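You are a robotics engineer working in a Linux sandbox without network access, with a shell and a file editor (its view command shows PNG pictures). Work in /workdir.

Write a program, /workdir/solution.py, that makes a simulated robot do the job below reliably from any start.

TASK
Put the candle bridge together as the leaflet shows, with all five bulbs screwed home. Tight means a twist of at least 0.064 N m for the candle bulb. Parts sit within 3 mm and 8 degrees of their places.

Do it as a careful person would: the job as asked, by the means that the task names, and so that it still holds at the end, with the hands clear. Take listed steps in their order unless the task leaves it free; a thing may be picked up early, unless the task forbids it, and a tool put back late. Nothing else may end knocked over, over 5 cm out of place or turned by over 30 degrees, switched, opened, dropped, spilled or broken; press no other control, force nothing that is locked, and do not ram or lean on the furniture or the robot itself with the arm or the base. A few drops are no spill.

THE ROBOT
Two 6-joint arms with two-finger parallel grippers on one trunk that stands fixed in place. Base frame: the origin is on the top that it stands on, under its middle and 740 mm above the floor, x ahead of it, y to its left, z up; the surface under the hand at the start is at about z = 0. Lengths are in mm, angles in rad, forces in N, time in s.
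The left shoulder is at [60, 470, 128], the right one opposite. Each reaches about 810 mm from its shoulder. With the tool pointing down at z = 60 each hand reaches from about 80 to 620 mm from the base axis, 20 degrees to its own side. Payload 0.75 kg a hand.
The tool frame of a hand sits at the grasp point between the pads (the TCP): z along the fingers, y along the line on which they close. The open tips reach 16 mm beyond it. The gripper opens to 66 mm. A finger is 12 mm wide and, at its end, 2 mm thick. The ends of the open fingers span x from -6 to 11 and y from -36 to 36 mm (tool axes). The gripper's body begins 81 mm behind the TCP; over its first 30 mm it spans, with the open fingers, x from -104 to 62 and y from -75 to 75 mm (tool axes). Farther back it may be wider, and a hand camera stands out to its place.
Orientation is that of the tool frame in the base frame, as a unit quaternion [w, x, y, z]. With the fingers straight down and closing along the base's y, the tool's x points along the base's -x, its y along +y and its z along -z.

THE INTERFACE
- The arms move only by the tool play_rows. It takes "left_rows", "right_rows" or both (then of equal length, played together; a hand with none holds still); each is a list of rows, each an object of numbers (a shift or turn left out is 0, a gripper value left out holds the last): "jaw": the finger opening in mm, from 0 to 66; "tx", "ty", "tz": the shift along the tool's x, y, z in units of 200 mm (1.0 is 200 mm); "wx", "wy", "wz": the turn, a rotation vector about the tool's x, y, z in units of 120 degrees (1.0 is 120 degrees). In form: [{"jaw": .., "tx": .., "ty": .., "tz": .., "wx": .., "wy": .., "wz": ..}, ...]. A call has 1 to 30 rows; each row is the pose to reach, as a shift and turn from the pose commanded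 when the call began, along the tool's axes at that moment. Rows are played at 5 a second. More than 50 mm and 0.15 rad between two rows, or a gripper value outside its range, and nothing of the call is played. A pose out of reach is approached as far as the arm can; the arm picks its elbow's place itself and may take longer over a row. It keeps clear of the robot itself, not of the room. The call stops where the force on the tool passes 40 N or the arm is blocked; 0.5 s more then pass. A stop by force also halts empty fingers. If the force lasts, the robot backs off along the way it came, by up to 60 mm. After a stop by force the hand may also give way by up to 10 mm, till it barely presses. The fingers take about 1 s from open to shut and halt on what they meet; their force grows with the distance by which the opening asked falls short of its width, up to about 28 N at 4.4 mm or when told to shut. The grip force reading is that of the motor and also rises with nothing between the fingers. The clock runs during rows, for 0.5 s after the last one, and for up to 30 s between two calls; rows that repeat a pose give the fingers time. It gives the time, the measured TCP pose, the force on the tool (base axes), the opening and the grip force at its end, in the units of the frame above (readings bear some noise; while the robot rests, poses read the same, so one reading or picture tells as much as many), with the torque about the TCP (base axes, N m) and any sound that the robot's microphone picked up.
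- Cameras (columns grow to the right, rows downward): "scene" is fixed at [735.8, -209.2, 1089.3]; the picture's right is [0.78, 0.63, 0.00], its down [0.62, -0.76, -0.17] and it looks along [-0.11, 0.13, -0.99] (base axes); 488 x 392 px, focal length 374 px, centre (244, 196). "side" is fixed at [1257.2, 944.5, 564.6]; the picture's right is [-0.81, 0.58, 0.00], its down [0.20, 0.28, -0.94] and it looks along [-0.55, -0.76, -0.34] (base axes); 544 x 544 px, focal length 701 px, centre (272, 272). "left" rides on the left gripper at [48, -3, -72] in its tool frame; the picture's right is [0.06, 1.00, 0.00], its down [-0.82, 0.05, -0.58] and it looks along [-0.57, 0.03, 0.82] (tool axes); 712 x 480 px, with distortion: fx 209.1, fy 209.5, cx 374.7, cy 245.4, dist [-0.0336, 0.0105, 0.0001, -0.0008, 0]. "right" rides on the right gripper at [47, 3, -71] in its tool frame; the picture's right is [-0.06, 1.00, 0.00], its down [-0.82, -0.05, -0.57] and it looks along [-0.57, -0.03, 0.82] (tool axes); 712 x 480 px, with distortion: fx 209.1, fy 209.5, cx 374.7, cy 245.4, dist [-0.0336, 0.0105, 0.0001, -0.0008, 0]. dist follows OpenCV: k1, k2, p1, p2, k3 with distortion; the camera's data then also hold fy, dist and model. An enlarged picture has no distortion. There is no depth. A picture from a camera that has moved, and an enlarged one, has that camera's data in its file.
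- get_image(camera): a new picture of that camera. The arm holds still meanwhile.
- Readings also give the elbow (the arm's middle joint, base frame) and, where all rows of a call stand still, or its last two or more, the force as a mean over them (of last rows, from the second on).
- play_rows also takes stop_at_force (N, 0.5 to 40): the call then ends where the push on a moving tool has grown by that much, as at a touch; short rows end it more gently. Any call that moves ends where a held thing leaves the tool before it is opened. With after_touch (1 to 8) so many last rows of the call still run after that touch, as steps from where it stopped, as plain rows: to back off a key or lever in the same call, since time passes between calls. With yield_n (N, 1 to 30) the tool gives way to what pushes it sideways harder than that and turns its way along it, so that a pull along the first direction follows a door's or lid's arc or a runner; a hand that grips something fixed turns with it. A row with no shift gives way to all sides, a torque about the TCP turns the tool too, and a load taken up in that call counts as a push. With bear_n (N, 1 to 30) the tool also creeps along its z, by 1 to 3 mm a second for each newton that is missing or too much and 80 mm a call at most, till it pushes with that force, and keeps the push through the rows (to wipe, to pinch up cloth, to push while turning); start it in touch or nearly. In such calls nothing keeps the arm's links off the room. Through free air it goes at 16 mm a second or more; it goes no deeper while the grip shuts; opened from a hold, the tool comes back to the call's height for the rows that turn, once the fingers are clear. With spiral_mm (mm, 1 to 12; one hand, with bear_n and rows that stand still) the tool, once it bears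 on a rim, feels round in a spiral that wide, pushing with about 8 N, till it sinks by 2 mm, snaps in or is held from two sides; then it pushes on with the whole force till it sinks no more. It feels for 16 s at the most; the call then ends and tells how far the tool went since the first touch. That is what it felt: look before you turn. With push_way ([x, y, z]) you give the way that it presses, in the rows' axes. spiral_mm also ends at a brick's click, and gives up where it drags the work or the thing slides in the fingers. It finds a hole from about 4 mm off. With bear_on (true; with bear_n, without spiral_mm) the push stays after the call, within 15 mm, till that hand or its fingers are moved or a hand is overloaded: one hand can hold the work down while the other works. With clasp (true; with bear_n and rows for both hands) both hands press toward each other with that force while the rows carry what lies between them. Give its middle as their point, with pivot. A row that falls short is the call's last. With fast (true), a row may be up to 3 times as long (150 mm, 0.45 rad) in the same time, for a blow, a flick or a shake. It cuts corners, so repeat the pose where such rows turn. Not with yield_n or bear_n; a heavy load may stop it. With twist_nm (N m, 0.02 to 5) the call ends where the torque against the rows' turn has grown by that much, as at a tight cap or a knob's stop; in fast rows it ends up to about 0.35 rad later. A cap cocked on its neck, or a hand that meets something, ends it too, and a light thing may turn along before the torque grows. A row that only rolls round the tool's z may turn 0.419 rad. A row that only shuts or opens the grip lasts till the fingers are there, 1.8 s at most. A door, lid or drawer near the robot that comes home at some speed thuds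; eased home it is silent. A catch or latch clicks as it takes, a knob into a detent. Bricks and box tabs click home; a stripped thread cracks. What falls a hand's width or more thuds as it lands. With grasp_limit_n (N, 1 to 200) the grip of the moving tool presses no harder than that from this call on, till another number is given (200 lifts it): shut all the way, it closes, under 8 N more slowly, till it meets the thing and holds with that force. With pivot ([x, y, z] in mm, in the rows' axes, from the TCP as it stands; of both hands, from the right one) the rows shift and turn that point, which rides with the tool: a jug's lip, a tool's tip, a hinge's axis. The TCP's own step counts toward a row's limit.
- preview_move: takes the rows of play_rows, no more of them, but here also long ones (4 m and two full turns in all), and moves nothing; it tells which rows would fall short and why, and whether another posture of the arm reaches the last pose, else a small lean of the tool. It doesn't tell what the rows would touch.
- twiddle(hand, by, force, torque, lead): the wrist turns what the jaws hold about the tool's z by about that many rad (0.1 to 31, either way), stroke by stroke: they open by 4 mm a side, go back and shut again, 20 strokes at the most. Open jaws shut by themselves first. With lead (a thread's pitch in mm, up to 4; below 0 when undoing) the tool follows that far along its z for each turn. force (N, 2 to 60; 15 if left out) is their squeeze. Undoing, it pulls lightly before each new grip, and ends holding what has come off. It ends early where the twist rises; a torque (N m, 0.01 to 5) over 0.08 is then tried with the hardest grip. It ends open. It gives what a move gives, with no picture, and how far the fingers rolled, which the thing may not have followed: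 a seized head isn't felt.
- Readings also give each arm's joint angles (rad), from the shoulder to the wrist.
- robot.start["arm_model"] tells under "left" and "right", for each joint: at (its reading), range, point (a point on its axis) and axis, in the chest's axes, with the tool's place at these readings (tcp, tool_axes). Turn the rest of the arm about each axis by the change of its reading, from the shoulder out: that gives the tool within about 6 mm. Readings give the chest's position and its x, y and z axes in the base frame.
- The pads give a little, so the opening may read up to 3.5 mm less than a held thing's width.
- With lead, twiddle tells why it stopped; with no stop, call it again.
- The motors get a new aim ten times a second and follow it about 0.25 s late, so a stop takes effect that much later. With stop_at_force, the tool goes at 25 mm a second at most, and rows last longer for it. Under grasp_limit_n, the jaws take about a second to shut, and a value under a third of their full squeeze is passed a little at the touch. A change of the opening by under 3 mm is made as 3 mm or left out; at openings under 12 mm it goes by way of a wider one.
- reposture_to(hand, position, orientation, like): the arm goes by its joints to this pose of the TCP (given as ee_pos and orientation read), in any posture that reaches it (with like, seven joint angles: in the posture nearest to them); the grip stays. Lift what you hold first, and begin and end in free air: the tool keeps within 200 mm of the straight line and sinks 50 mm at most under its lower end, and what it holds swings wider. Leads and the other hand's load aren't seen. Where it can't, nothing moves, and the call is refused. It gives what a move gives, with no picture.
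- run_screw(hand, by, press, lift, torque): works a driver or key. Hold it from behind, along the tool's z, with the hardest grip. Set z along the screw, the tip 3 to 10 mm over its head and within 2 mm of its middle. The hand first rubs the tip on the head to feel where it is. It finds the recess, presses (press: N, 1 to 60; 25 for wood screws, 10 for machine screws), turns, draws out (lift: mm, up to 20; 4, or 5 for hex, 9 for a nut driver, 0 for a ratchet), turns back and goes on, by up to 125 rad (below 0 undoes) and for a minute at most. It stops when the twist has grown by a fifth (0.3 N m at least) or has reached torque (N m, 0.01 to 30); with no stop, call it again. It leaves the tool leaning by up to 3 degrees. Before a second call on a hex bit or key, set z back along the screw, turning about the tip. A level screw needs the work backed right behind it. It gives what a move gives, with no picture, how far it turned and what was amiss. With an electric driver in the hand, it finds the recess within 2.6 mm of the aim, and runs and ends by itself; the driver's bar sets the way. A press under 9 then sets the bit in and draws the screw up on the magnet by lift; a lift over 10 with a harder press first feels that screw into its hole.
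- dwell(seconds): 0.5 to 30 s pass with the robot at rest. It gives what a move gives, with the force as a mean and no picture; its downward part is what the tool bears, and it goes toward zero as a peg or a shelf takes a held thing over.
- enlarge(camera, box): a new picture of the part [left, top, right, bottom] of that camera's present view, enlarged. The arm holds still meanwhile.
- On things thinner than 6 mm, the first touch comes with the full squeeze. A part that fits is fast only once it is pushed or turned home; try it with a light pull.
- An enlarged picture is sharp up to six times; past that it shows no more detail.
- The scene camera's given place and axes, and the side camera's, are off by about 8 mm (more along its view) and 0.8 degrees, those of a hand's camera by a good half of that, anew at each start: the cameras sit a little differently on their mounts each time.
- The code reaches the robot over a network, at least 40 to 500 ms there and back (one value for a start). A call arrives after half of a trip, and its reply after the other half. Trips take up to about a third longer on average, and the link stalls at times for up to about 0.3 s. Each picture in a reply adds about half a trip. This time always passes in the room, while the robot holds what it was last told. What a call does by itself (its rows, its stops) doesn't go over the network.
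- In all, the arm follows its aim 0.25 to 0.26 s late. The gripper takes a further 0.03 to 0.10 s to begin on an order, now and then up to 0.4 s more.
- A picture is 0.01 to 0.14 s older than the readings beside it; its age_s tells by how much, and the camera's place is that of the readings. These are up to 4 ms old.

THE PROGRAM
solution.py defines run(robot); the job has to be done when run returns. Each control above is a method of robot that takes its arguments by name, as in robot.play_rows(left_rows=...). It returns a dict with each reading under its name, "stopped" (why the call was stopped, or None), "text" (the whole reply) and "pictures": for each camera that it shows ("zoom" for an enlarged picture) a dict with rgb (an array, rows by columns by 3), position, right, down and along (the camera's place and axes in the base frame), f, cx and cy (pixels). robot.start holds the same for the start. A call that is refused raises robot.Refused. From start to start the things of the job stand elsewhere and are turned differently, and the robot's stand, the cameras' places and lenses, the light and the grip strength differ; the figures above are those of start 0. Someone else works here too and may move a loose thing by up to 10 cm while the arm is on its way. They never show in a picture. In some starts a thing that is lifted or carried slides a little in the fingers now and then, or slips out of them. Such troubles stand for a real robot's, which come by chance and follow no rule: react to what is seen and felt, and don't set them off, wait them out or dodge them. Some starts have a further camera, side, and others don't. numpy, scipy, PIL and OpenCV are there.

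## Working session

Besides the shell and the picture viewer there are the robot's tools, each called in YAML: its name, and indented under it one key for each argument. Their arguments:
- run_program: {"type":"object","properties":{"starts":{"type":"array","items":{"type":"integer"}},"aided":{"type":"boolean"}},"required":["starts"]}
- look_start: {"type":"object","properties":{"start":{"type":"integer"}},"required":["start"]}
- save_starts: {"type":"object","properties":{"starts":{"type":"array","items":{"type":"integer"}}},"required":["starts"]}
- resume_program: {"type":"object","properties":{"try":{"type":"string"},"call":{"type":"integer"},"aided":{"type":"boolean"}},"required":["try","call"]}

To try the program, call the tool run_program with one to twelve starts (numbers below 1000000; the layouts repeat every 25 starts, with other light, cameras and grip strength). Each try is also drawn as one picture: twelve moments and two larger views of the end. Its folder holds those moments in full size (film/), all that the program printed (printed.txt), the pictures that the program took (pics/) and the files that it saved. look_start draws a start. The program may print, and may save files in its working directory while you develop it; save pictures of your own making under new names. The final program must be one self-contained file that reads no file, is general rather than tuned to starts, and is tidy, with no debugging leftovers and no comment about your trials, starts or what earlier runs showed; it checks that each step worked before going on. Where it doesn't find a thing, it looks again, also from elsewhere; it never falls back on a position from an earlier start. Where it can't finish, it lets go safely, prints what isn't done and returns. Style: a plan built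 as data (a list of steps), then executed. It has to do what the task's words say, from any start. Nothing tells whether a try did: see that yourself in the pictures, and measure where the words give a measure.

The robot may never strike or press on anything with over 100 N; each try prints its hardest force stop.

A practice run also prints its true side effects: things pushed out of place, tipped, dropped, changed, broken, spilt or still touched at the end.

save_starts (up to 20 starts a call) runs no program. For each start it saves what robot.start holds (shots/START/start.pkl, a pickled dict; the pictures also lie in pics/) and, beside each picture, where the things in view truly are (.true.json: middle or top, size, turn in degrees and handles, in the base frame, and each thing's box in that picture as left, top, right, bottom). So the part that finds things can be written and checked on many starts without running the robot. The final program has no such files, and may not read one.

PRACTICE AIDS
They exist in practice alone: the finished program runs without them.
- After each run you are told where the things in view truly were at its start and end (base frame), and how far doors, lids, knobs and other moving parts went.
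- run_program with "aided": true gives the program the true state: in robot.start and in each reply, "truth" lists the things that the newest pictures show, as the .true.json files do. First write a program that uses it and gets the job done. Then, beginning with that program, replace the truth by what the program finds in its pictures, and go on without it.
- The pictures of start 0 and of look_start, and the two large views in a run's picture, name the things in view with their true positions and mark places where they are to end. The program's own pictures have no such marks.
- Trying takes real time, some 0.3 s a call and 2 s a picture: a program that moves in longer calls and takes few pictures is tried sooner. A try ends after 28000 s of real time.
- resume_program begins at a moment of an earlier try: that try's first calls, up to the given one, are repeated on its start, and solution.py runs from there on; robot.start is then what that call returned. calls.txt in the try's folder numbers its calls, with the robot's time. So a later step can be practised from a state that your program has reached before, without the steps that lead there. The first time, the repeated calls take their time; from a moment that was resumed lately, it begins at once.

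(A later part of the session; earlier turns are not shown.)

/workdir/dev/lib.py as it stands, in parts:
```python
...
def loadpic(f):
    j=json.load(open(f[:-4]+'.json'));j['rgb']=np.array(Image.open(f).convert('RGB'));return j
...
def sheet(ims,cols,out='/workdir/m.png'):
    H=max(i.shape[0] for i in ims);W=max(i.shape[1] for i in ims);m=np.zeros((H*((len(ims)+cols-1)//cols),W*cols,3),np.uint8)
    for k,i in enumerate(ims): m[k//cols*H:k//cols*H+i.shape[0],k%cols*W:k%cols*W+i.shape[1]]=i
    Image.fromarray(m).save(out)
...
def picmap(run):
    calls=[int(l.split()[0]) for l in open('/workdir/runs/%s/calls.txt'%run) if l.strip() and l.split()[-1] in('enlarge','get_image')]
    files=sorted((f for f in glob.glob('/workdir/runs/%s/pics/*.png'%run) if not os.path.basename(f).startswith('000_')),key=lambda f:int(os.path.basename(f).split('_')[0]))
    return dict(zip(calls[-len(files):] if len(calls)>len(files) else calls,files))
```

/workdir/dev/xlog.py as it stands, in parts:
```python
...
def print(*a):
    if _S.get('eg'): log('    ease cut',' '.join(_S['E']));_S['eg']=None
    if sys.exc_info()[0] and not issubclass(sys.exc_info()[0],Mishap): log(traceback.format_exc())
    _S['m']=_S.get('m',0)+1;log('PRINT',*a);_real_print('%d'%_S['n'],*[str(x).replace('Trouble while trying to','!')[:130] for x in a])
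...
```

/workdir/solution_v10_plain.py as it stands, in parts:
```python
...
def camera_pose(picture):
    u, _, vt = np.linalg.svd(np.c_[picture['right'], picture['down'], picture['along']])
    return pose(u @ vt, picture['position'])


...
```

View /workdir/runs/049_start615/film.png

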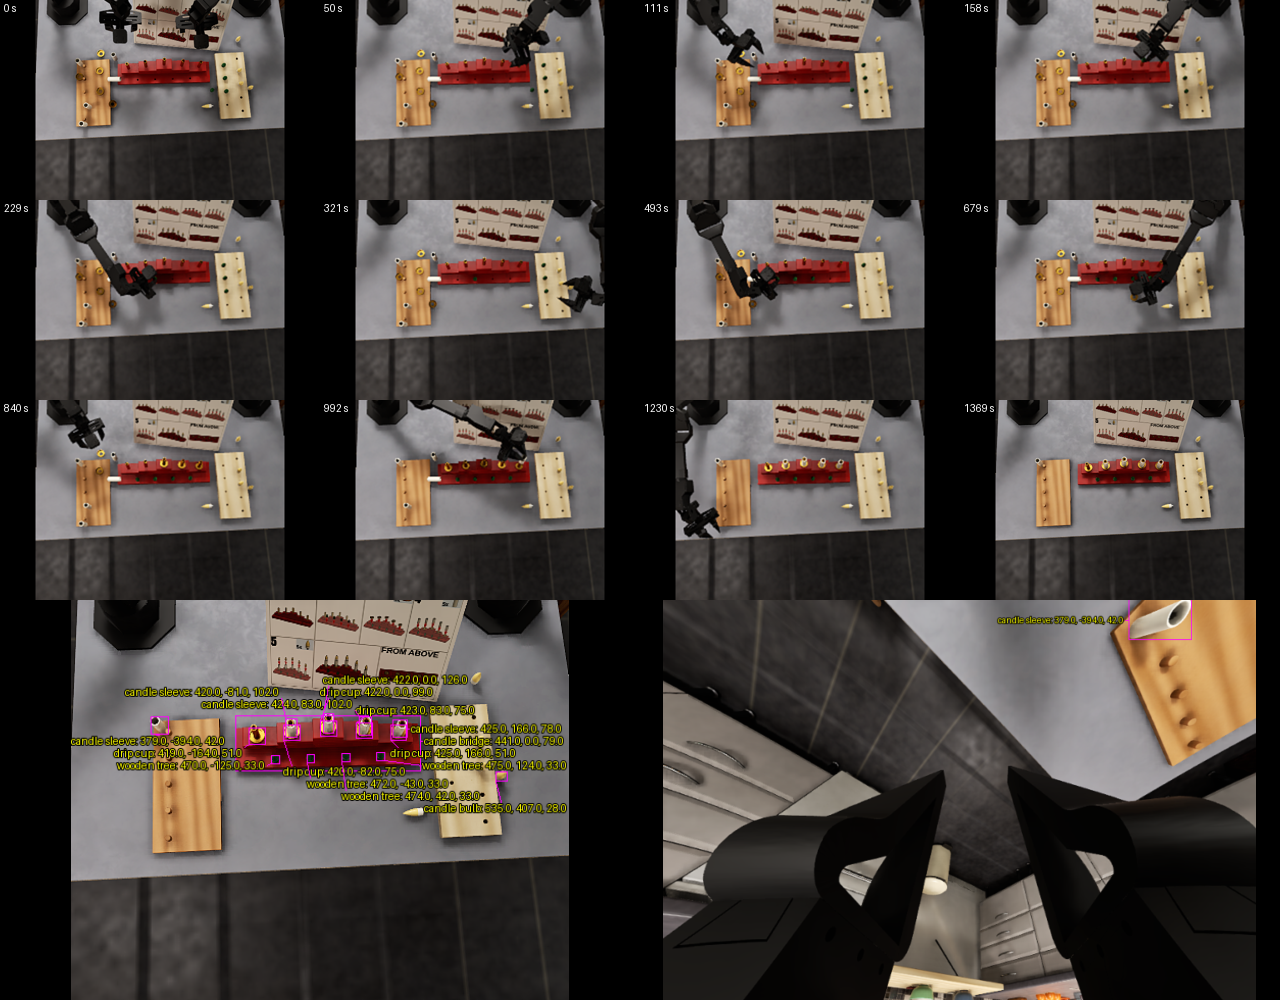

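```bash
cd /workdir/dev; python3 - <<'E'
from lib import *
P=picmap('049_start615');ims=[]
for n in (833,835,837,839,841,951):
    p=loadpic(P[n]);im=p['rgb'].copy();cv2.putText(im,str(n),(4,20),0,.7,(0,255,255),2);ims.append(cv2.resize(im,None,fx=.66,fy=.66));print(n,np.round(p['position']),np.round(p['along'],2),p['f'])
sheet(ims,3)
E
```

```text
833 [ 464. -138.  250.] [-0.29  0.49 -0.82] 365.9
835 [ 673. -449.  189.] [ 0.01  0.1  -1.  ] 406.8
837 [ 708. -429.  152.] [ 0.02  0.1  -1.  ] 618.1
839 [ 675. -448.  192.] [ 0.02  0.09 -1.  ] 406.8
841 [ 707. -429.  156.] [ 0.03  0.09 -1.  ] 618.1
951 [ 674. -448.  193.] [ 0.02  0.09 -1.  ] 406.8
```

View /workdir/m.png

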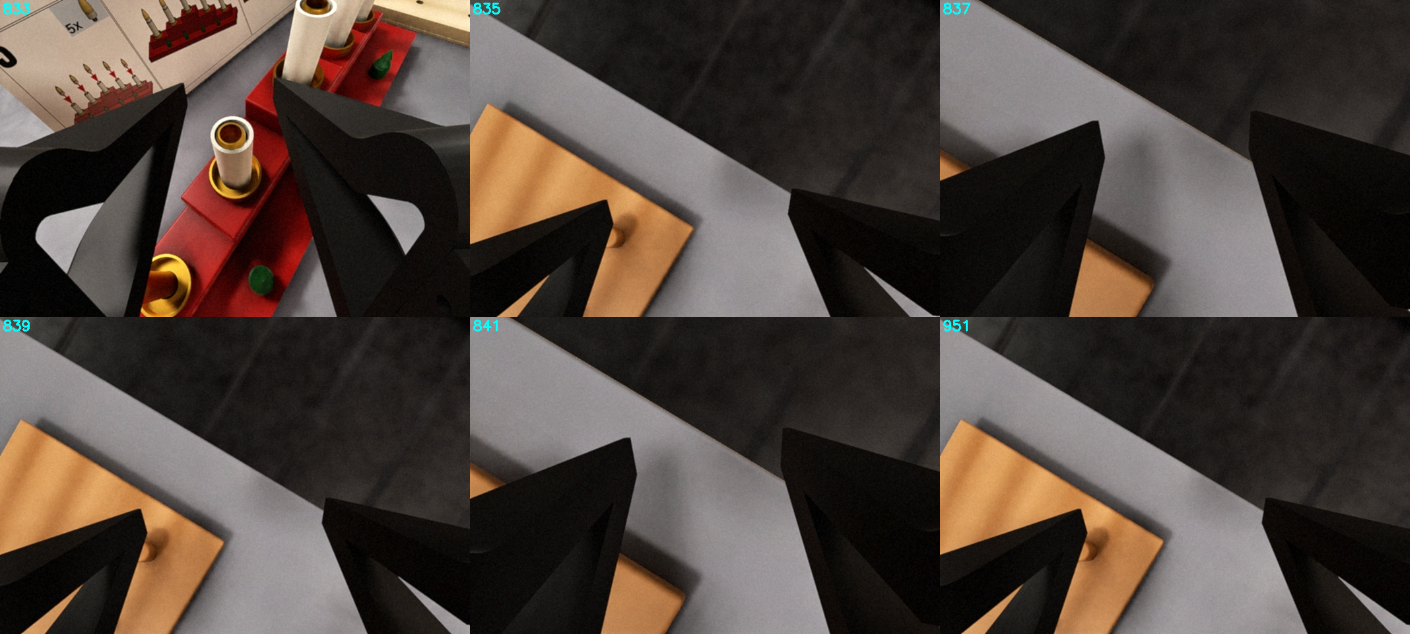

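```bash
cd /workdir; ls; sed -n 270,400p src/i_job.py
```

```text
dev
lay.py
layouts.txt
log.txt
m.png
m1.png
m2.png
mont.py
pics
runs
shots
solution.py
solution_v10_plain.py
solution_v6_plain.py
src
src_v1
src_v10
src_v2
src_v3
src_v4
src_v5
src_v6
src_v7
src_v8
src_v9
start0
                    self.world.drop(part)
                    self.stale = True
            part.checked = True

    # ------------------------------------------------------------ carrying

    def follow_part(self, carry, part):
        """Move a planned grip along with a part that was seen anew; says whether it still serves."""
        planned, T = carry.tool @ carry.grip, part.T
        if part.kind == 'sleeve' and T[:3, 2] @ planned[:3, 2] < 0:
            T = T @ pose(rot_y(np.pi), (0, 0, part.shape.top))
        if dist(T[:3, 3], planned[:3, 3]) > 12 or angle_between(T[:3, 2], planned[:3, 2]) > 10 * DEG:
            return False
        tools = np.array([nudged(carried_along(carry.tool, planned, T), np.r_[0, 0, 0, T[:3, 2] * a], T[:3, 3])
                          for a in np.array([0, 2, -2, 4, -4, 8, -8]) * DEG])
        cost, jaws = judge(Room(self.world, [part]), carry.arm, tools, carry.width, 12.0)
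        k = np.argmin(cost + 0.01 * np.arange(len(tools)))
        carry.part, carry.tool, carry.jaw = part, tools[k], jaws[k]
        return cost[k] < np.inf

    def find_again(self, arm, part):
        """The part that a hovering hand sees where one was thought to be."""
        view, was = arm.look(2, part.centre), part.centre
        if part.spot:
            self.find_bridge(arm, view, was)
        if (part.exact or part.spot) and self.pinpoint(arm, view, part):
            return part
        if part.spot:
            self.world.drop(part)
        seen = [other for other in self.world.update(view, was, 70, self.in_the_way(arm))
                if other.kind == part.kind and dist(other.centre, was) < 25]
        found = min(seen, key=lambda other: dist(other.centre, was), default=part)
        if seen:
            self.world.drop(part)
        if found in self.world.parts and (self.pinpoint(arm, view, found) or not found.doubts):
            return found
        self.world.drop(part)
        if part.kind in self.world.short_of():
            self.world.phantoms.append(part)
            self.stale = True
        raise Mishap(f'a {part.kind} is not where it was')

    def take(self, carry):
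        """Look at a part from afar and from near, grip it and lift it, unless it lies otherwise than planned."""
        arm = carry.arm
        arm.spread_fingers()
        self.hover(arm, carry.tool)
        part = self.find_again(arm, carry.part)
        part.failures += 0.3
        if not self.follow_part(carry, part):
            return
        arm.jaw = float(carry.jaw)
        self.go(arm, arm.tool_at(column(arm, carry.tool)[4]))
        if not (self.pinpoint(arm, arm.look(3, part.centre), part) and self.follow_part(carry, part)):
            part.failures += 0.7
            return
        arm.jaw, start, goal = float(carry.jaw), raised(carry.tool, 22), apply(carry.tool, PAD)
        part.failures, part.exact = part.failures + 2, False
        try:
            arm.slide(start, 8)
            if arm.ease(PAD, goal, unit(goal - apply(start, PAD)), 5, 8, 1.2) > 3.5:
                raise Mishap(f'the fingers do not get round a {part.kind}')
            if not -5 < arm.grip(0, carry.squeeze) - carry.width < 1.5:
                raise Mishap(f'the grip on a {part.kind} reads {arm.opening} mm')
        except Mishap:
            self.world.snags.append(carry.tool)
            self.stale = True
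            raise
        carry.grip = carry.steady_grip = centred(inverse(arm.tool) @ carry.tool @ carry.grip)
        arm.held = carry
        self.world.drop(part)
        self.lift(arm)
        self.check_grip(arm, arm.look(2.5, apply(arm.tool @ carry.grip, part.shape.centre)))
        carry.steady_grip = carry.grip

    def socket_of(self, arm):
        """The socket that a held bulb is in, if any."""
        seats = SEATS['bulb'] if arm.held and arm.held.part.kind == 'bulb' else ()
        return next((seat for seat in seats if dist(arm.load_foot, seat.pose(self.world, 5)[:3, 3]) < 5), None)

    def depth_in(self, arm, socket):
        """How deep the held bulb is in a socket, even of a lifted bridge; in doubt it is taken to be in there."""
        view = arm.look(1.5, arm.load_foot)
        self.check_grip(arm, view)
        bridge, fit = self.fit_bridge(arm, view, arm.load_foot, spread_of((3, 3, 5), 0.02))
        return apply(bridge, socket.mouth)[2] - arm.load_foot[2] if fit.is_good else socket.let_go

    def lift(self, arm):
        if socket := self.socket_of(arm):
            self.draw_out(arm, socket)
        else:
            arm.follow(column(arm, arm.tool)[1:4], 9)

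    def draw_out(self, arm, socket):
        """Turn a held bulb back and lift it from a socket. If the thread holds it, it is set back and left there."""
        start, at_rest = arm.tool, arm.command
        turned = arm.line(start, nudged(start, np.r_[UP, UNSCREW * UP], arm.load_foot))
        can_turn = within_limits(turned).all() and Room(self.world).cost(arm, turned, arm.opening).max() < np.inf
        for _ in range(3):
            if can_turn:
                arm.follow(turned, 9, touching=True)
            arm.follow(column(arm, arm.tool)[1:4], 9, touching=True)
            if self.depth_in(arm, socket) < -12:
                return
            arm.send(np.linspace(arm.command, at_rest, 10))
            arm.slide(start, 6, touching=True)
            if self.depth_in(arm, socket) > 1.5:
                break
        self.leave_at(arm, socket, SCREW_JAW, True)
        raise Mishap('the thread of a socket holds the bulb, so it is left there')

    def put(self, arm):
        """Bring the held part to its spot, or to the best one that its true grip allows."""
        carry = arm.held
        carry.failures += 1
        if carry.failures > 3:
            carry.seat = carry.spot = None
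        planner = Planner(self.world, self.arms, carry.part.kind, carry.seat)
        spot, tool, jaw = planner.leave(carry) or self.any_rest(arm)
        if spot.fixture and spot not in self.world.visited:
            self.world.visited.append(spot)
        try:
            if not spot.fixture:
                self.set_down(arm, spot, tool, jaw)
            elif self.insert(arm, spot, tool, jaw, planner.room):
                self.leave_at(arm, spot, jaw, spot is carry.seat)
        except Mishap:
            self.world.snags.append(tool)
            raise

    def leave_at(self, arm, spot, jaw, for_good):
```

```bash
cd /workdir; cat src/g_world.py
```

```text
# ---------------------------------------------------------------- what is known of the workplace

COUNTS = {'tree': 4, 'cup': 5, 'sleeve': 5, 'bulb': 5}
POST_MOUTHS = [foot + POST_HEIGHT * UP for foot in POST_FEET]
# How far below the mouth of its place a part's foot is: at the least and as a rule when it is let go, and at rest.
DEPTHS = {'tree': (4.5, 9.0, 12.0), 'cup': (6.0, 22.0, POST_HEIGHT + 0.7), 'sleeve': (10.0, 35.0, POST_HEIGHT - 1.7),
          'bulb': (2.3, 4.2, 4.2)}
STAND_DEPTHS = {'tree': 12.0, 'bulb': 10.3}
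BULB_ENGAGED, BULB_HOME = 5.5, 9.7


class Spot:
    """A place for a part: a hole or post of a fixture with the depths below its mouth, or a patch of the table."""

    def __init__(self, kind, fixture, mouth, depths=(0.0, 0.0, 0.0), axis=UP, risk=0.0):
        self.kind, self.fixture, self.mouth, self.axis = kind, fixture, np.array(mouth, float), axis
        (self.enough, self.let_go, self.at_rest), self.risk = depths, risk

    def pose(self, world, depth):
        own = axis_pose(self.mouth - depth * UP, self.axis)
        return world.fixtures[self.fixture] @ own if self.fixture else own


SEATS = {kind: [Spot(kind, 'bridge', mouth, DEPTHS[kind], risk=1.0)
                for mouth in (TREE_HOLES if kind == 'tree' else POST_MOUTHS)] for kind in SHAPES}
STAND_SPOTS = [Spot(kind, 'stand', mouth, (depth,) * 3)
               for kind, depth in STAND_DEPTHS.items() for mouth in STAND_HOLES[kind]]
# On its way from one arm to the other, a tree may wait in an empty socket, where it can lean.
SOCKET_SPOTS = [Spot('tree', 'bridge', mouth, (7.0, 9.0, 11.0), risk=0.7) for mouth in POST_MOUTHS[1:4]]
SOCKET_LEANS = [(0, 0)] + [(tilt * DEG, bearing * DEG) for tilt in (7, 14) for bearing in range(0, 360, 30)]


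class World:
    """The poses of the fixtures and the parts.

    Phantoms were not there on a closer look, snags are tool poses that failed; parts were brought to visited spots."""

    def __init__(self, fixtures):
        self.fixtures, self.parts, self.phantoms, self.snags, self.visited = fixtures, [], [], [], []
        self.terrain = Terrain(fixtures)

    def solids(self, *names):
        return [solid for name in names for solid in placed(FIXTURES[name], self.fixtures[name])]

    def screens(self):
        return [(LEAFLET_SPACE, self.fixtures['leaflet']), (BEYOND_TABLE, self.fixtures['edge'])]

    def loose(self, kind=None):
        return [part for part in self.parts if not part.seated and kind in (None, part.kind)]

    def seated(self, kind=None):
        return [part for part in self.parts if part.seated and kind in (None, part.kind)]

    def aboard(self):
        return [part for part in self.parts if part.spot]

    def in_seat(self, seat):
        return next((part for part in self.seated() if part.spot is seat), None)

    def short_of(self):
        return [kind for kind, count in COUNTS.items() if len(self.trusted(kind)) < count]

    def trusted(self, kind):
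        return [part for part in self.parts if part.kind == kind and (part.seated or not part.doubts)]

    def is_covered(self, part):
        return any(other.spot.mouth[1] == part.spot.mouth[1] and other.centre[2] > part.centre[2]
                   for other in self.seated())

    def adopt(self, fixtures):
        """Take in new poses of fixtures; the parts on the bridge ride with it."""
        back = inverse(self.fixtures['bridge'])
        self.fixtures.update(fixtures)
        for part in self.aboard():
            part.T = self.fixtures['bridge'] @ back @ part.T
        self.terrain = Terrain(self.fixtures)

    def is_free(self, spot):
        T = spot.pose(self, spot.at_rest)
        centre, r = apply(T, SHAPES[spot.kind].centre), SHAPES[spot.kind].r
        others = self.parts if spot.kind == 'tree' else self.loose()
        return not self.in_seat(spot) and clearance([part.solid for part in others], centre) > r + 1

    def evidence(self, view, around, radius, screens=()):
        return Evidence(view.around(around, radius + 45, 0.8), self.terrain, self.solids('bridge', 'rack', 'stand'),
                        self.screens() + list(screens))

    def update(self, view, around, radius, screens=(), phantoms=()):
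        """Find anew the parts that a view shows about a point; one that should be there and is not found is doubted."""
        def inside(part):
            return not part.spot and dist(part.centre[:2], around[:2]) < radius

        def rivals(part):
            return [old for old in self.loose()
                    if (old.kind == part.kind and dist(old.centre, part.centre) < 1.6 * old.shape.r)
                    or (old in shown and clearance([part.solid], old.centre) < old.shape.r - 1)]

        evidence = self.evidence(view, around, radius, screens)
        shown = [part for part in self.parts
                 if inside(part) and evidence.shows(part, [other for other in self.parts if other is not part])]
        evidence.explain([part for part in self.parts if part not in shown])
        likely = [Part(spot.kind, spot.pose(self, spot.at_rest), 4.0) for spot in STAND_SPOTS]
        likely += [Part(part.kind, part.T, 0.5) for part in shown]
        found = [part for part in evidence.find(around, radius, filter(inside, likely))
                 if not any(other.kind == part.kind and dist(other.centre, part.centre) < 12 for other in phantoms)
                 and not any(old.share > 2 * part.share and not old.doubts for old in rivals(part))]
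        for part in shown:
            part.doubts += 1
        for part in found:
            for old in rivals(part):
                part.failures = max(part.failures, old.failures)
                self.drop(old)
        self.parts = [part for part in self.parts if part.spot or part.doubts < 3] + found
        for kind, count in COUNTS.items():
            ranked = sorted(self.trusted(kind), key=lambda part: (bool(part.spot), part.share + 0.1 * (part in found)))
            for part in ranked[:-count]:
                self.drop(part)
        return [part for part in found if part in self.parts]

    def find_aboard(self, view):
        """Find again parts of the kinds that are short, at the places on the bridge that such parts were brought to."""
        taken = [part.spot for part in self.aboard()]
        spots = [spot for spot in self.visited if spot.kind in self.short_of() and spot not in taken]
        evidence = self.evidence(view, self.fixtures['bridge'][:3, 3], 215) if spots else None
        for spot in spots:
            T, seated = spot.pose(self, spot.at_rest), spot not in SOCKET_SPOTS
            poses = [T] if seated else [axis_pose(T[:3, 3], directions(*lean)) for lean in SOCKET_LEANS]
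            part = max((evidence.best_near(Part(spot.kind, P)) for P in poses), key=lambda part: part.score)
            if part.score > 0:
                part.T, part.spot, part.seated, part.checked = T if seated else part.T, spot, seated, seated
                self.add(part)

    def review(self, view):
        """With a view of the whole table: forget doubted parts that are not needed; doubt seated ones not seen."""
        self.parts = [part for part in self.parts if part in self.trusted(part.kind) or part.kind in self.short_of()]
        evidence = self.evidence(view, self.fixtures['bridge'][:3, 3], 215) if self.seated() else None
        for part in self.seated():
            score, most = evidence.rate(evidence.best_near(part))
            part.checked &= score > -0.1 * (most + 3)

    def add(self, part):
        self.parts.append(part)
        self.phantoms = [other for other in self.phantoms if dist(other.centre, part.centre) > 30]

    def drop(self, part):
        """Forget a part that is not where it was thought to be."""
        if part in self.parts:
            self.parts.remove(part)
```

```bash
cd /workdir; sed -n 1,270p src/i_job.py
```

```text
# ---------------------------------------------------------------- the skills

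# A bulb sinks by LEAD for each radian that it is turned; TIGHT is the twist, in N m, that it is turned home with.
# A turn back by UNSCREW frees one that only stands in a socket from the start of the thread.
LEAD, TIGHT, UNSCREW = 1.8 / (2 * np.pi), 0.08, 0.3
# Views of the bridge from which an arm learns its errors: a place in the bridge's frame, then tilt, roll and swing.
LESSONS = (((-20, 150, 230), 10, 0, 0), ((0, 110, 230), 25, 70, 0), ((-10, 60, 240), 35, 150, 0),
           ((10, 180, 200), 20, -80, -50), ((-40, 120, 220), 35, -20, 45), ((0, 100, 220), 15, -150, 0),
           ((-20, 200, 170), 45, 0, -20))
# Where on the table the scene camera, and then the hands' cameras, look for parts that are not on the boards.
FAR_CORNERS = ((330, 0), (620, 0), (380, -540), (620, -540), (380, 540), (620, 540))
SEARCH_PLACES = ((480, 250), (360, 150), (610, 130), (360, 340), (540, 370), (680, 280), (450, 520), (640, 500),
                 (360, 20), (580, 10), (220, 330))
# Where to try next when a part does not go in: along the camera's bearing, and across it. A tree looks a little
# nearer than it is, so it is aimed short.
PROBES = ((0, 0), (-1.2, 0), (0.8, 0), (-2.6, 0), (-0.6, 1.4), (-0.6, -1.4), (2.0, 0), (-4.0, 0))
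AIM_SHORT = {'tree': 0.8, 'cup': 0.0, 'sleeve': 0.0, 'bulb': 0.0}
# How a part may have slid between the pads: how widely to seek it, and about what lean.
SLIDES = ((1, 0), (1, 0), (2, 0), (3.5, 0), (2.5, 25), (2.5, -25), (2.5, 50), (2.5, -50))


def reaching(arm, p, tilt=0, roll=0, swing=0):
    bearing = np.arctan2(p[1] - arm.shoulder[1], p[0] - arm.shoulder[0])
    return pose(tool_axes(bearing + swing * arm.outward * DEG, tilt * DEG, roll * DEG), p)


def parking(arm):
    return reaching(arm, (260, 660 * arm.outward, 290))


def apart(A, B):
    """How far apart two level poses put the ends of a long fixture."""
    return max(dist(apply(A, end)[:2], apply(B, end)[:2]) for end in ((0, 200, 0), (0, -200, 0)))


class Job:
    """Looking, carrying and screwing, with what is known so far."""

    def __init__(self, robot):
        self.robot, self.arms = robot, [Arm(robot, side) for side in ('left', 'right')]
        self.world = self.scene_pose = None
        self.parked, self.stale, self.shaken, self.reviewed = set(), True, False, False

    # ------------------------------------------------------------ moving

    def go(self, arm, T, without=()):
        """Bring a hand to a pose along a clear way, with the other one parked."""
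        for other in self.arms:
            if other is not arm:
                self.park(other)
        self.travel(arm, T, without)

    def travel(self, arm, T, without=()):
        legs = route(Room(self.world, without), arm, T)
        if not legs:
            raise Mishap(f'no clear way for the {arm.side} arm')
        self.parked.discard(arm)
        self.reviewed = False
        arm.play(np.vstack([paced(leg, step) for leg, step in zip(legs, (22, 32, 18)) if len(leg) > 1]))

    def park(self, arm):
        if arm not in self.parked:
            if self.world:
                self.travel(arm, parking(arm))
            else:
                arm.follow(arm.joints_for(parking(arm))[None])
            self.parked.add(arm)

    def hover(self, arm, tool):
        back = clear_above(Room(self.world), arm, shifted(tool, -65 * tool[:3, 2]), 3)
        self.go(arm, back if back[2, 3] < tool[2, 3] + 150 else arm.tool_at(column(arm, tool)[8]))

    def recover(self):
        """After a mishap: notice what has left a hand, and let go of anything that is not being carried."""
        for arm in self.arms:
            if arm.held and arm.grip(0, arm.held.squeeze) < arm.held.width - 6:
                arm.held, self.stale = None, True
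            if not arm.held and arm.jaw == 0:
                arm.grip(arm.opening + 10)
            if socket := self.socket_of(arm):
                self.draw_out(arm, socket)
        self.shaken = False

    def withdraw(self):
        """Lay down what a hand holds, and take both hands away."""
        for arm in self.arms:
            if arm.held:
                arm.held.seat = arm.held.spot = None
                self.put(arm)
            self.park(arm)

    # ------------------------------------------------------------ looking

    def survey(self):
        """Find the fixtures and the loose parts with the scene camera."""
        for arm in self.arms:
            self.park(arm)
        view = scene_mosaic(self.robot, self.scene_pose)
        fixtures = find_fixtures(view, self.world is None)
        if not fixtures:
            raise Mishap('the bridge is not in sight')
        if self.world:
            self.world.adopt({name: T for name, T in fixtures.items() if apart(T, self.world.fixtures[name]) > 5})
        else:
            self.world, self.scene_pose = World(fixtures), view.T
        for name in ('rack', 'stand'):
            self.world.update(view, fixtures[name][:3, 3] - (40, 0, 0), 250, phantoms=self.world.phantoms)
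        self.world.find_aboard(view)
        for x, y in FAR_CORNERS:
            around = np.array([x, y, 0.0])
            if self.world.short_of() or any(dist(part.centre, around) < 150 for part in self.world.loose()):
                self.world.update(view, around, 170, phantoms=self.world.phantoms)
        self.world.review(view)
        self.stale, self.reviewed = False, True

    def look_for(self, seat):
        """Find a loose part for a seat: with the scene camera, or else with the hands' cameras."""
        if not self.reviewed:
            self.survey()
        if not self.is_at_hand(seat):
            self.search(seat.kind)

    def search(self, kind):
        """Look about with the hands' cameras until a loose part of a kind is found."""
        for arm in self.arms if kind in STAND_HOLES else self.arms[::-1]:
            for x, y in SEARCH_PLACES:
                at = np.array([x, y * arm.outward, 10.0])
                if self.look_from_afar(arm, at):
                    self.world.update(arm.look(1.6, at), at, 120, self.in_the_way(arm))
                if self.world.loose(kind):
                    return
        self.world.phantoms.clear()

    def look_from_afar(self, arm, at, aside=0.0):
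        arm.spread_fingers()
        T = viewpoint(Room(self.world), arm, at, self.world.solids('bridge', 'leaflet'), aside)
        if T is not None:
            self.go(arm, T)
        return T is not None

    @staticmethod
    def in_the_way(arm):
        held = [(arm.held.part.shape, arm.tool @ arm.held.grip)] if arm.held else []
        return fingers(arm.tool, arm.opening) + held

    def fit_bridge(self, arm, view, about, spread):
        """The bridge's pose as one picture shows it."""
        T = self.world.fixtures['bridge']
        screens = self.in_the_way(arm) + self.world.solids('leaflet')
        base = self.world.solids('bridge')[:1]
        parts = [part.solid for part in self.world.parts if clearance(base, part.centre) < 160]
        for search in (True, False):
            change = T @ inverse(self.world.fixtures['bridge'])
            fit = fit_edges(view, placed(BRIDGE, T), about, spread, screens + placed(parts, change), search)
            T = fit.moved(T)
        return T, fit

    def calibrate(self, arm):
        """Learn what is amiss in an arm's readings from views of the bridge."""
        arm.forget()
        arm.spread_fingers()
        bridge = self.world.fixtures['bridge']
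        for place, tilt, roll, swing in LESSONS:
            T = reaching(arm, apply(bridge, np.multiply(place, (1, arm.outward, 1))), tilt, roll, swing)
            self.go(arm, shifted(clear_above(Room(self.world), arm, shifted(T, -15 * UP)), 15 * UP))
            view = arm.look(1.6)
            if not arm.sightings:
                known = self.world.solids(*FIXTURES) + self.in_the_way(arm)
                view.balance = arm.balance = grey_balance(view, known)
            seen, fit = self.fit_bridge(arm, view, view.eye.copy(), arm.camera_spread() * 1.5 + spread_of(0.5, 0.002))
            if fit.is_good and fit.count > 250:
                arm.learn(bridge @ inverse(seen) @ view.T, fit.cov)
        arm.calibrated = len(arm.sightings) >= 5
        if not arm.calibrated:
            self.stale = True
            raise Mishap(f'the {arm.side} camera did not find the bridge')

    def find_bridge(self, arm, view, at):
        """The bridge's pose about a point of it, if it is seen; what is known of it follows if it has moved."""
        known = self.world.fixtures['bridge']
        for shift, angle in ((1.5, 0.006), (8.0, 0.03)):
            T, fit = self.fit_bridge(arm, view, at, spread_of((shift, shift, 1.0), (0.004, 0.004, angle)))
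            if fit.is_good:
                if fit.count > 250 and apart(T, known) > 1.5:
                    self.world.adopt({'bridge': level_pose(T)})
                return T
            if fit.found > 0.6 and dist(apply(T @ inverse(known), at), at) < 3:
                return T
        return None

    def need_bridge(self, arm, view, at):
        T = self.find_bridge(arm, view, at)
        arm.misses = arm.misses + 1 if T is None else 0
        if T is None:
            self.stale, arm.calibrated = arm.misses > 1, arm.misses < 6 or bool(arm.held)
            raise Mishap('the bridge is not where it was')
        return T

    @staticmethod
    def fit_part(view, shape, T, spread, screens, search=True):
        centre = apply(T, shape.centre)
        close = view.around(centre, shape.radius + 12, 0.15)
        fit = fit_edges(close, [(shape, T)], centre, spread, screens, search, 1.2)
        return fit.moved(T), fit

    def pinpoint(self, arm, view, part):
        """Fit a loose part to its edges; says whether they are there."""
        others = [other.solid for other in self.world.parts if 0 < dist(other.centre, part.centre) < 90]
        screens = self.in_the_way(arm) + others + self.world.solids('bridge', 'rack', 'stand')
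        T, fit = self.fit_part(view, part.shape, part.T, part.leeway(), screens)
        part.exact = fit.found > 0.42
        if part.exact:
            part.T, part.doubts = T, 0
            if not part.spot:
                part.lift_onto(self.world.terrain, view.eye)
        return part.exact

    def check_grip(self, arm, view, screens=()):
        """See how the part lies in the hand: as it did when last steady, or else slid."""
        carry, R = arm.held, np.kron(np.eye(2), arm.tool[:3, :3])
        screens, best = fingers(arm.tool, arm.opening) + list(screens), (0, None, None, 0)
        for k, (scale, lean) in enumerate(SLIDES):
            guess = arm.tool @ nudged(carry.steady_grip, np.r_[0, 0, 0, 0, lean * DEG, 0], PAD)
            spread = R @ spread_of((1.5 * scale, 0.7, 1.5 * scale), (0.02, 0.06 * scale, 0.02))
            T, fit = self.fit_part(view, carry.part.shape, guess, spread, screens, k > 0)
            grip = inverse(arm.tool) @ T
            slide = dist(apply(grip @ inverse(carry.steady_grip), PAD), PAD)
            slide += 20 * angle_between(grip[:3, 2], carry.steady_grip[:3, 2])
            worth = fit.count * dist(fit.about + fit.twist[:3], view.eye) * (fit.found - 0.3) / (1 + slide / 50)
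            best = max(best, (worth, grip, slide, fit.found), key=lambda entry: entry[0])
            if k and best[3] > 0.7:
                break
        _, grip, slide, found = best
        if found > 0.42:
            carry.grip, carry.steady_grip = grip, grip if slide > 3.5 else carry.steady_grip
        return found > 0.42

    def check_seats(self, arm, part):
        """Look at a part on the bridge, and compare it and all others in plain sight with their places."""
        view = arm.look(1.8, part.centre)
        bridge = self.find_bridge(arm, view, part.centre)
        for seen in self.world.aboard() if bridge is not None else ():
            others = [other.solid for other in self.world.parts if other is not seen]
            change = bridge @ inverse(self.world.fixtures['bridge'])
            due, screens = change @ seen.T, self.in_the_way(arm) + others + placed(BRIDGE, bridge)
            T, fit = self.fit_part(view, seen.shape, due, seen.leeway(), screens)
            if fit.count < (25 if seen is part else 40) or angle_between(view.eye - seen.centre, UP) < 15 * DEG:
                continue
            if seen.seated:
                home = fit.found > 0.45 and dist(T[:3, 3], due[:3, 3]) < 2.8 and angle_between(T[:3, 2], UP) < 7 * DEG
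                seen.doubts = max(seen.doubts - 1, 0) if home else min(seen.doubts + 1, 3)
                seen.checked = not seen.doubts
            elif fit.found > 0.45:
                seen.T, seen.exact = inverse(change) @ T, True

    def inspect(self, kind):
        """Look from up to four sides at each doubtful seated part of a kind; one that is amiss is sought anew."""
        for aside, part in itertools.product((0.0, 1.6, -1.6, 3.1), self.world.seated(kind)):
            at = part.centre + (0.6 * part.shape.r + 5) * directions(np.pi / 2, np.pi + aside)
            arm = self.arms[int(part.centre[1] < 0)]
            if not part.checked and self.look_from_afar(arm, at, aside):
                self.check_seats(arm, part)
        for part in self.world.seated(kind):
            if not part.checked and part.doubts >= 2:
                if self.world.is_covered(part):
                    print(f'A {kind} does not seem to sit well, and other parts are on top of it.')
                else:
                    self.world.drop(part)
```

```bash
cd /workdir; sed -n 400,800p src/i_job.py; cat runs/049*/615*/printed.txt 2>/dev/null | head -30; ls runs | tail -3
```

```text
    def leave_at(self, arm, spot, jaw, for_good):
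        part = self.let_go(arm, jaw, spot.pose(self.world, spot.at_rest))
        part.spot, part.seated = spot, for_good
        arm.follow(column(arm, arm.tool)[1:6], 14)
        self.check_seats(arm, part)

    def any_rest(self, arm):
        """A pose in which the hand can let go of its part just over the table, however the part lies in it."""
        room, carry = Room(self.world), arm.held
        spots = table_spots(self.world, room, carry.part.kind, True)
        spot = min(spots, key=lambda spot: dist(spot.mouth, arm.shoulder))
        tool = reaching(arm, spot.mouth * (1, 1, 0))
        tool[2, 3] = max(18, 1 - apply(tool @ carry.grip, carry.part.shape.corners)[:, 2].min())
        T = tool @ carry.grip
        return Spot(carry.part.kind, None, T[:3, 3], axis=T[:3, 2]), tool, min(carry.width + 20, WIDE_OPEN)

    def let_go(self, arm, jaw, T):
        part, arm.held = Part(arm.held.part.kind, T), None
        self.world.add(part)
        arm.grip(jaw)
        return part

    def set_down(self, arm, spot, tool, jaw):
        """Lower the held part onto the table and let go."""
        carry, T = arm.held, spot.pose(self.world, 0)
        self.go(arm, shifted(tool, 25 * UP))
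        self.check_grip(arm, arm.look(2.5, apply(arm.tool @ carry.grip, carry.part.shape.centre)))
        tool = carried_along(tool, tool @ carry.grip, T)
        tool[2, 3] += max(0, 2 - Room.points(arm, arm.joints_for(tool)[None], jaw)[0, :, 2].min())
        arm.slide(shifted(tool, 10 * UP), 6)
        arm.ease(PAD, apply(tool, PAD) - 1.5 * UP, -UP, 3, 0, 3)
        self.let_go(arm, jaw, T)
        arm.follow(column(arm, arm.tool)[1:4], 9)

    def insert(self, arm, spot, tool, jaw, room):
        """Line the held part up over a hole or post, feel it in and lower it; gives up if its grip no longer serves.

        A part that only just dips has met the rim's slope, and is pushed on from where that has led it."""
        carry, kind = arm.held, spot.kind
        mouth = spot.pose(self.world, 0)[:3, 3]

        def look():
            view = arm.look(1.8, (mouth + apply(arm.tool, PAD)) / 2)
            if not self.check_grip(arm, view, self.world.solids('bridge')):
                raise Mishap(f'the {kind} is not seen in the hand')
            return view

        def at_depth(depth):
            return carried_along(tool, tool @ carry.grip, pose(p=mouth - depth * UP))

        def depth_now():
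            return mouth[2] - arm.load_foot[2]

        def deepest():
            depths = np.linspace(spot.let_go, spot.at_rest + (1 if kind in STAND_HOLES else -4), 10)
            way = arm.joints_for(np.array([at_depth(depth) for depth in depths]))
            roomy = (room.cost(arm, way, jaw) < 0.5) & within_limits(way)
            return depths[max(np.argmin(np.r_[roomy, False]) - 1, 0)]

        self.hover(arm, at_depth(-ABOVE))
        bridge = self.find_bridge(arm, look(), mouth)
        mouth = apply(self.need_bridge(arm, arm.look(1.2, mouth), mouth) if bridge is None else bridge, spot.mouth)
        self.go(arm, at_depth(-ABOVE - 2))
        if kind == 'bulb':
            arm.grip(0, ENTRY_SQUEEZE)
        for along, across in PROBES:
            mouth = apply(self.need_bridge(arm, look(), mouth), spot.mouth)
            mouth += rot_z(np.arctan2(*(mouth - arm.camera[:3, 3])[1::-1])) @ (along - AIM_SHORT[kind], across, 0)
            if judge(room, arm, at_depth(min(spot.let_go, 7))[None], carry.width - 4, 10.0)[0][0] == np.inf:
                return False
            arm.slide(at_depth(-9), 4)
            arm.ease(carry.grip[:3, 3], mouth - 5 * UP, -UP, 2, 6)
            look()
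            if 0.9 < depth_now() < 3:
                mouth[:2] = arm.load_foot[:2]
                arm.ease(carry.grip[:3, 3], mouth - 5 * UP, -UP, 2, 0, 1.5)
                look()
            if depth_now() > 2.2:
                height, depth = apply(inverse(carry.grip), PAD)[2], deepest()
                if kind != 'bulb':
                    arm.ease(apply(carry.grip, height * UP), mouth + (height - depth) * UP, -UP, 2 + depth / 8, 0, 1.5)
                if depth_now() > spot.enough:
                    return True
            self.lift(arm)
            arm.slide(at_depth(-ABOVE - 2), 8)
        raise Mishap(f'the {kind} does not go in')

    def plan_carry(self, seat):
        """The next carry towards filling a seat: of a part for it, or of one that is in the way."""
        world, parts = self.world, self.world.loose(seat.kind)

        def first_carry(*without):
            return Planner(world, self.arms, seat.kind, seat, without).first_carry(parts)

        carry = first_carry() if world.is_free(seat) else None
        if carry:
            carry.seat = seat
            return carry
        marks = [part.centre for part in parts] + [seat.pose(world, 0)[:3, 3]]
        gaps = {other: min(dist(other.centre, mark) or np.inf for mark in marks) for other in world.loose()}
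        for other in sorted(gaps, key=gaps.get)[:4]:
            if not carry and gaps[other] < 120 and first_carry(other):
                carry = Planner(world, self.arms, other.kind).first_carry([other])
        return carry

    def fill(self, seat):
        """One move towards filling a seat: put down what a hand holds, or else take a part."""
        laden = [arm for arm in self.arms if arm.held]
        if laden:
            self.put(laden[0])
        elif carry := self.plan_carry(seat):
            self.take(carry)
        else:
            self.work_free(seat)

    def work_free(self, seat):
        """No part for a seat can be gripped: look closer at each, and if that is so, shove one to a better place."""
        for part in self.world.loose(seat.kind):
            self.look_closer(part)
        if self.plan_carry(seat):
            return
        for part in sorted(self.world.loose(seat.kind), key=lambda part: part.failures):
            if part.exact and (shove := best_shove(self.world, self.arms, part)):
                return self.shove(part, *shove)
        raise Mishap(f'no {seat.kind} can be taken')

    def shove(self, part, arm, tool, shift):
        """Lower the fingertips behind a part and push it along by a shift, or as far as it goes freely."""
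        arm.jaw, start, way = SHOVE_JAW, apply(tool, PAD), unit(shift)
        self.go(arm, arm.tool_at(column(arm, tool)[4]))
        arm.slide(raised(tool, 22), 8)
        part.exact = False
        if arm.ease(PAD, start, unit(start - apply(raised(tool, 22), PAD)), 5, 8, 1.2) < 3.5:
            left = arm.ease(PAD, start + shift + 6 * way, way, 5, dist(shift), 1.5)
            part.T = shifted(part.T, max(dist(shift) - left, 0) * way)
        arm.follow(column(arm, arm.tool)[1:4], 9)
        self.look_closer(part)

    def look_closer(self, part):
        arm, was = self.arms[int(part.centre[1] < 0)], part.centre
        part.failures += 1
        if self.look_from_afar(arm, was + 8 * UP, part.failures * 1.3):
            view = arm.look(2, was)
            for found in self.world.update(view, was, 70, self.in_the_way(arm)):
                self.pinpoint(arm, view, found)

    # ------------------------------------------------------------ screwing

    def bulb_depth(self, arm, bulb):
        """The mouth of a bulb's socket, on the bulb's own axis, and how deep the bulb is in it."""
        view = arm.look(1.8, bulb.T[:3, 3])
        bridge = self.need_bridge(arm, view, bulb.T[:3, 3])
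        mouth = (apply(bridge, bulb.spot.mouth) + bulb.spot.pose(self.world, 0)[:3, 3]) / 2
        T, fit = self.fit_part(view, bulb.shape, pose(p=(*mouth[:2], bulb.T[2, 3])), spread_of((1.2, 1.2, 1.5), 0.02),
                               self.in_the_way(arm) + placed(BRIDGE, bridge))
        bulb.doubts = bulb.doubts + 1 if fit.found < 0.45 else 0
        if bulb.doubts:
            bulb.checked = False
            raise Mishap('a bulb is not seen in its socket')
        depth = mouth[2] - T[2, 3]
        bulb.T = bulb.spot.pose(self.world, depth)
        return T[:3, 3] + depth * UP, depth

    def screw(self, seat):
        """Bring a hand down round a bulb, turn the bulb home and lift the hand off."""
        bulb = self.world.in_seat(seat)
        if bulb.doubts and not bulb.checked:
            self.inspect('bulb')
            return
        orbit = widest_orbit(Room(self.world, [bulb]), self.arms, seat.pose(self.world, BULB_HOME))
        if not orbit:
            raise Mishap('no hand can turn the bulb')
        arm, gate = orbit.arm, orbit.gate()
        arm.jaw = SCREW_JAW
        self.go(arm, raised(orbit.tools(gate, 0.0), 35))
        orbit.mouth, orbit.depth = self.bulb_depth(arm, bulb)
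        arm.slide(orbit.tools(gate), 12)
        try:
            self.turn_home(arm, bulb, orbit)
        finally:
            if arm.jaw < SCREW_JAW:
                arm.grip(SCREW_JAW)
            orbit.swing_to(gate)
            arm.follow(column(arm, arm.tool)[1:6], 14)
        self.check_seats(arm, bulb)

    def turn_home(self, arm, bulb, orbit):
        """Turn a bulb clockwise in strokes until it is seen to be down and keeps resisting, or the pads slip."""
        turned, history, firmness = 0.0, [], 0
        while turned < 50 and len(history) < 40:
            orbit.swing_to(0.0)
            arm.settle(orbit.tools(0.0), (1.5, 1.5, 2), PAD, 2)
            orbit.mouth, depth = self.bulb_depth(arm, bulb)
            orbit.depth = depth
            history.append((turned, depth))
            resists = firmness >= 3 and depth > BULB_HOME - 0.3 * min(firmness + 1, 8)
            slips = depth > BULB_HOME - 1.5 and any(turned - then > 14 and depth - was < 1 for then, was in history)
            if resists or slips:
                bulb.tight = bulb.checked = True
                return
            if dist(arm.settle(orbit.tools(0.0), (0.7, 0.7, 1.2), orbit.grip[:3, 3], 4)) < 4:
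                angle, stalled = self.stroke(arm, orbit)
                firmness = firmness + (2 if angle < 0.6 else 1) if stalled else 0
                turned += angle
        raise Mishap('the bulb does not go home')

    @staticmethod
    def stroke(arm, orbit):
        """Grip a bulb, turn it along its thread and let go; gives the angle turned and whether the twist rose."""
        turns = np.linspace(0, min(orbit.arc, max(BULB_HOME - orbit.depth, 0) / LEAD + 2.9), 60)
        depths = np.minimum(orbit.depth + turns * LEAD, max(orbit.depth, BULB_HOME))
        path = arm.joints_for(orbit.tools(turns, depths + (0.7 if orbit.depth > BULB_ENGAGED else 3.0)))
        if abs(arm.grip(0, SCREW_SQUEEZE) - 16.5) > 3:
            raise Mishap('the fingers missed the bulb')
        try:
            arm.play(paced(path), touching=True, twist_nm=TIGHT)
            stalled = False
        except Stopped:
            stalled = True
        arm.grip(SCREW_JAW)
        reached = np.abs(path - arm.q).sum(1).argmin()
        orbit.depth = depths[reached]
        return turns[reached], stalled

    # ------------------------------------------------------------ what is done

    def is_steady(self):
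        return not self.shaken

    def is_surveyed(self):
        return not self.stale

    @staticmethod
    def is_calibrated(arm):
        return arm.calibrated

    def is_filled(self, seat):
        return bool(self.world and self.world.in_seat(seat))

    def is_at_hand(self, seat):
        laden = any(arm.held for arm in self.arms)
        return self.is_filled(seat) or laden or bool(self.world and self.world.loose(seat.kind))

    def is_tight(self, seat):
        return self.is_filled(seat) and self.world.in_seat(seat).tight

    def is_inspected(self, kind):
        return all(self.is_filled(seat) and self.world.in_seat(seat).checked for seat in SEATS[kind])

    def is_reviewed(self):
        return self.reviewed

    def is_withdrawn(self):
        return all(arm in self.parked and not arm.held for arm in self.arms)
049_start615
049_start620
049_start621
```

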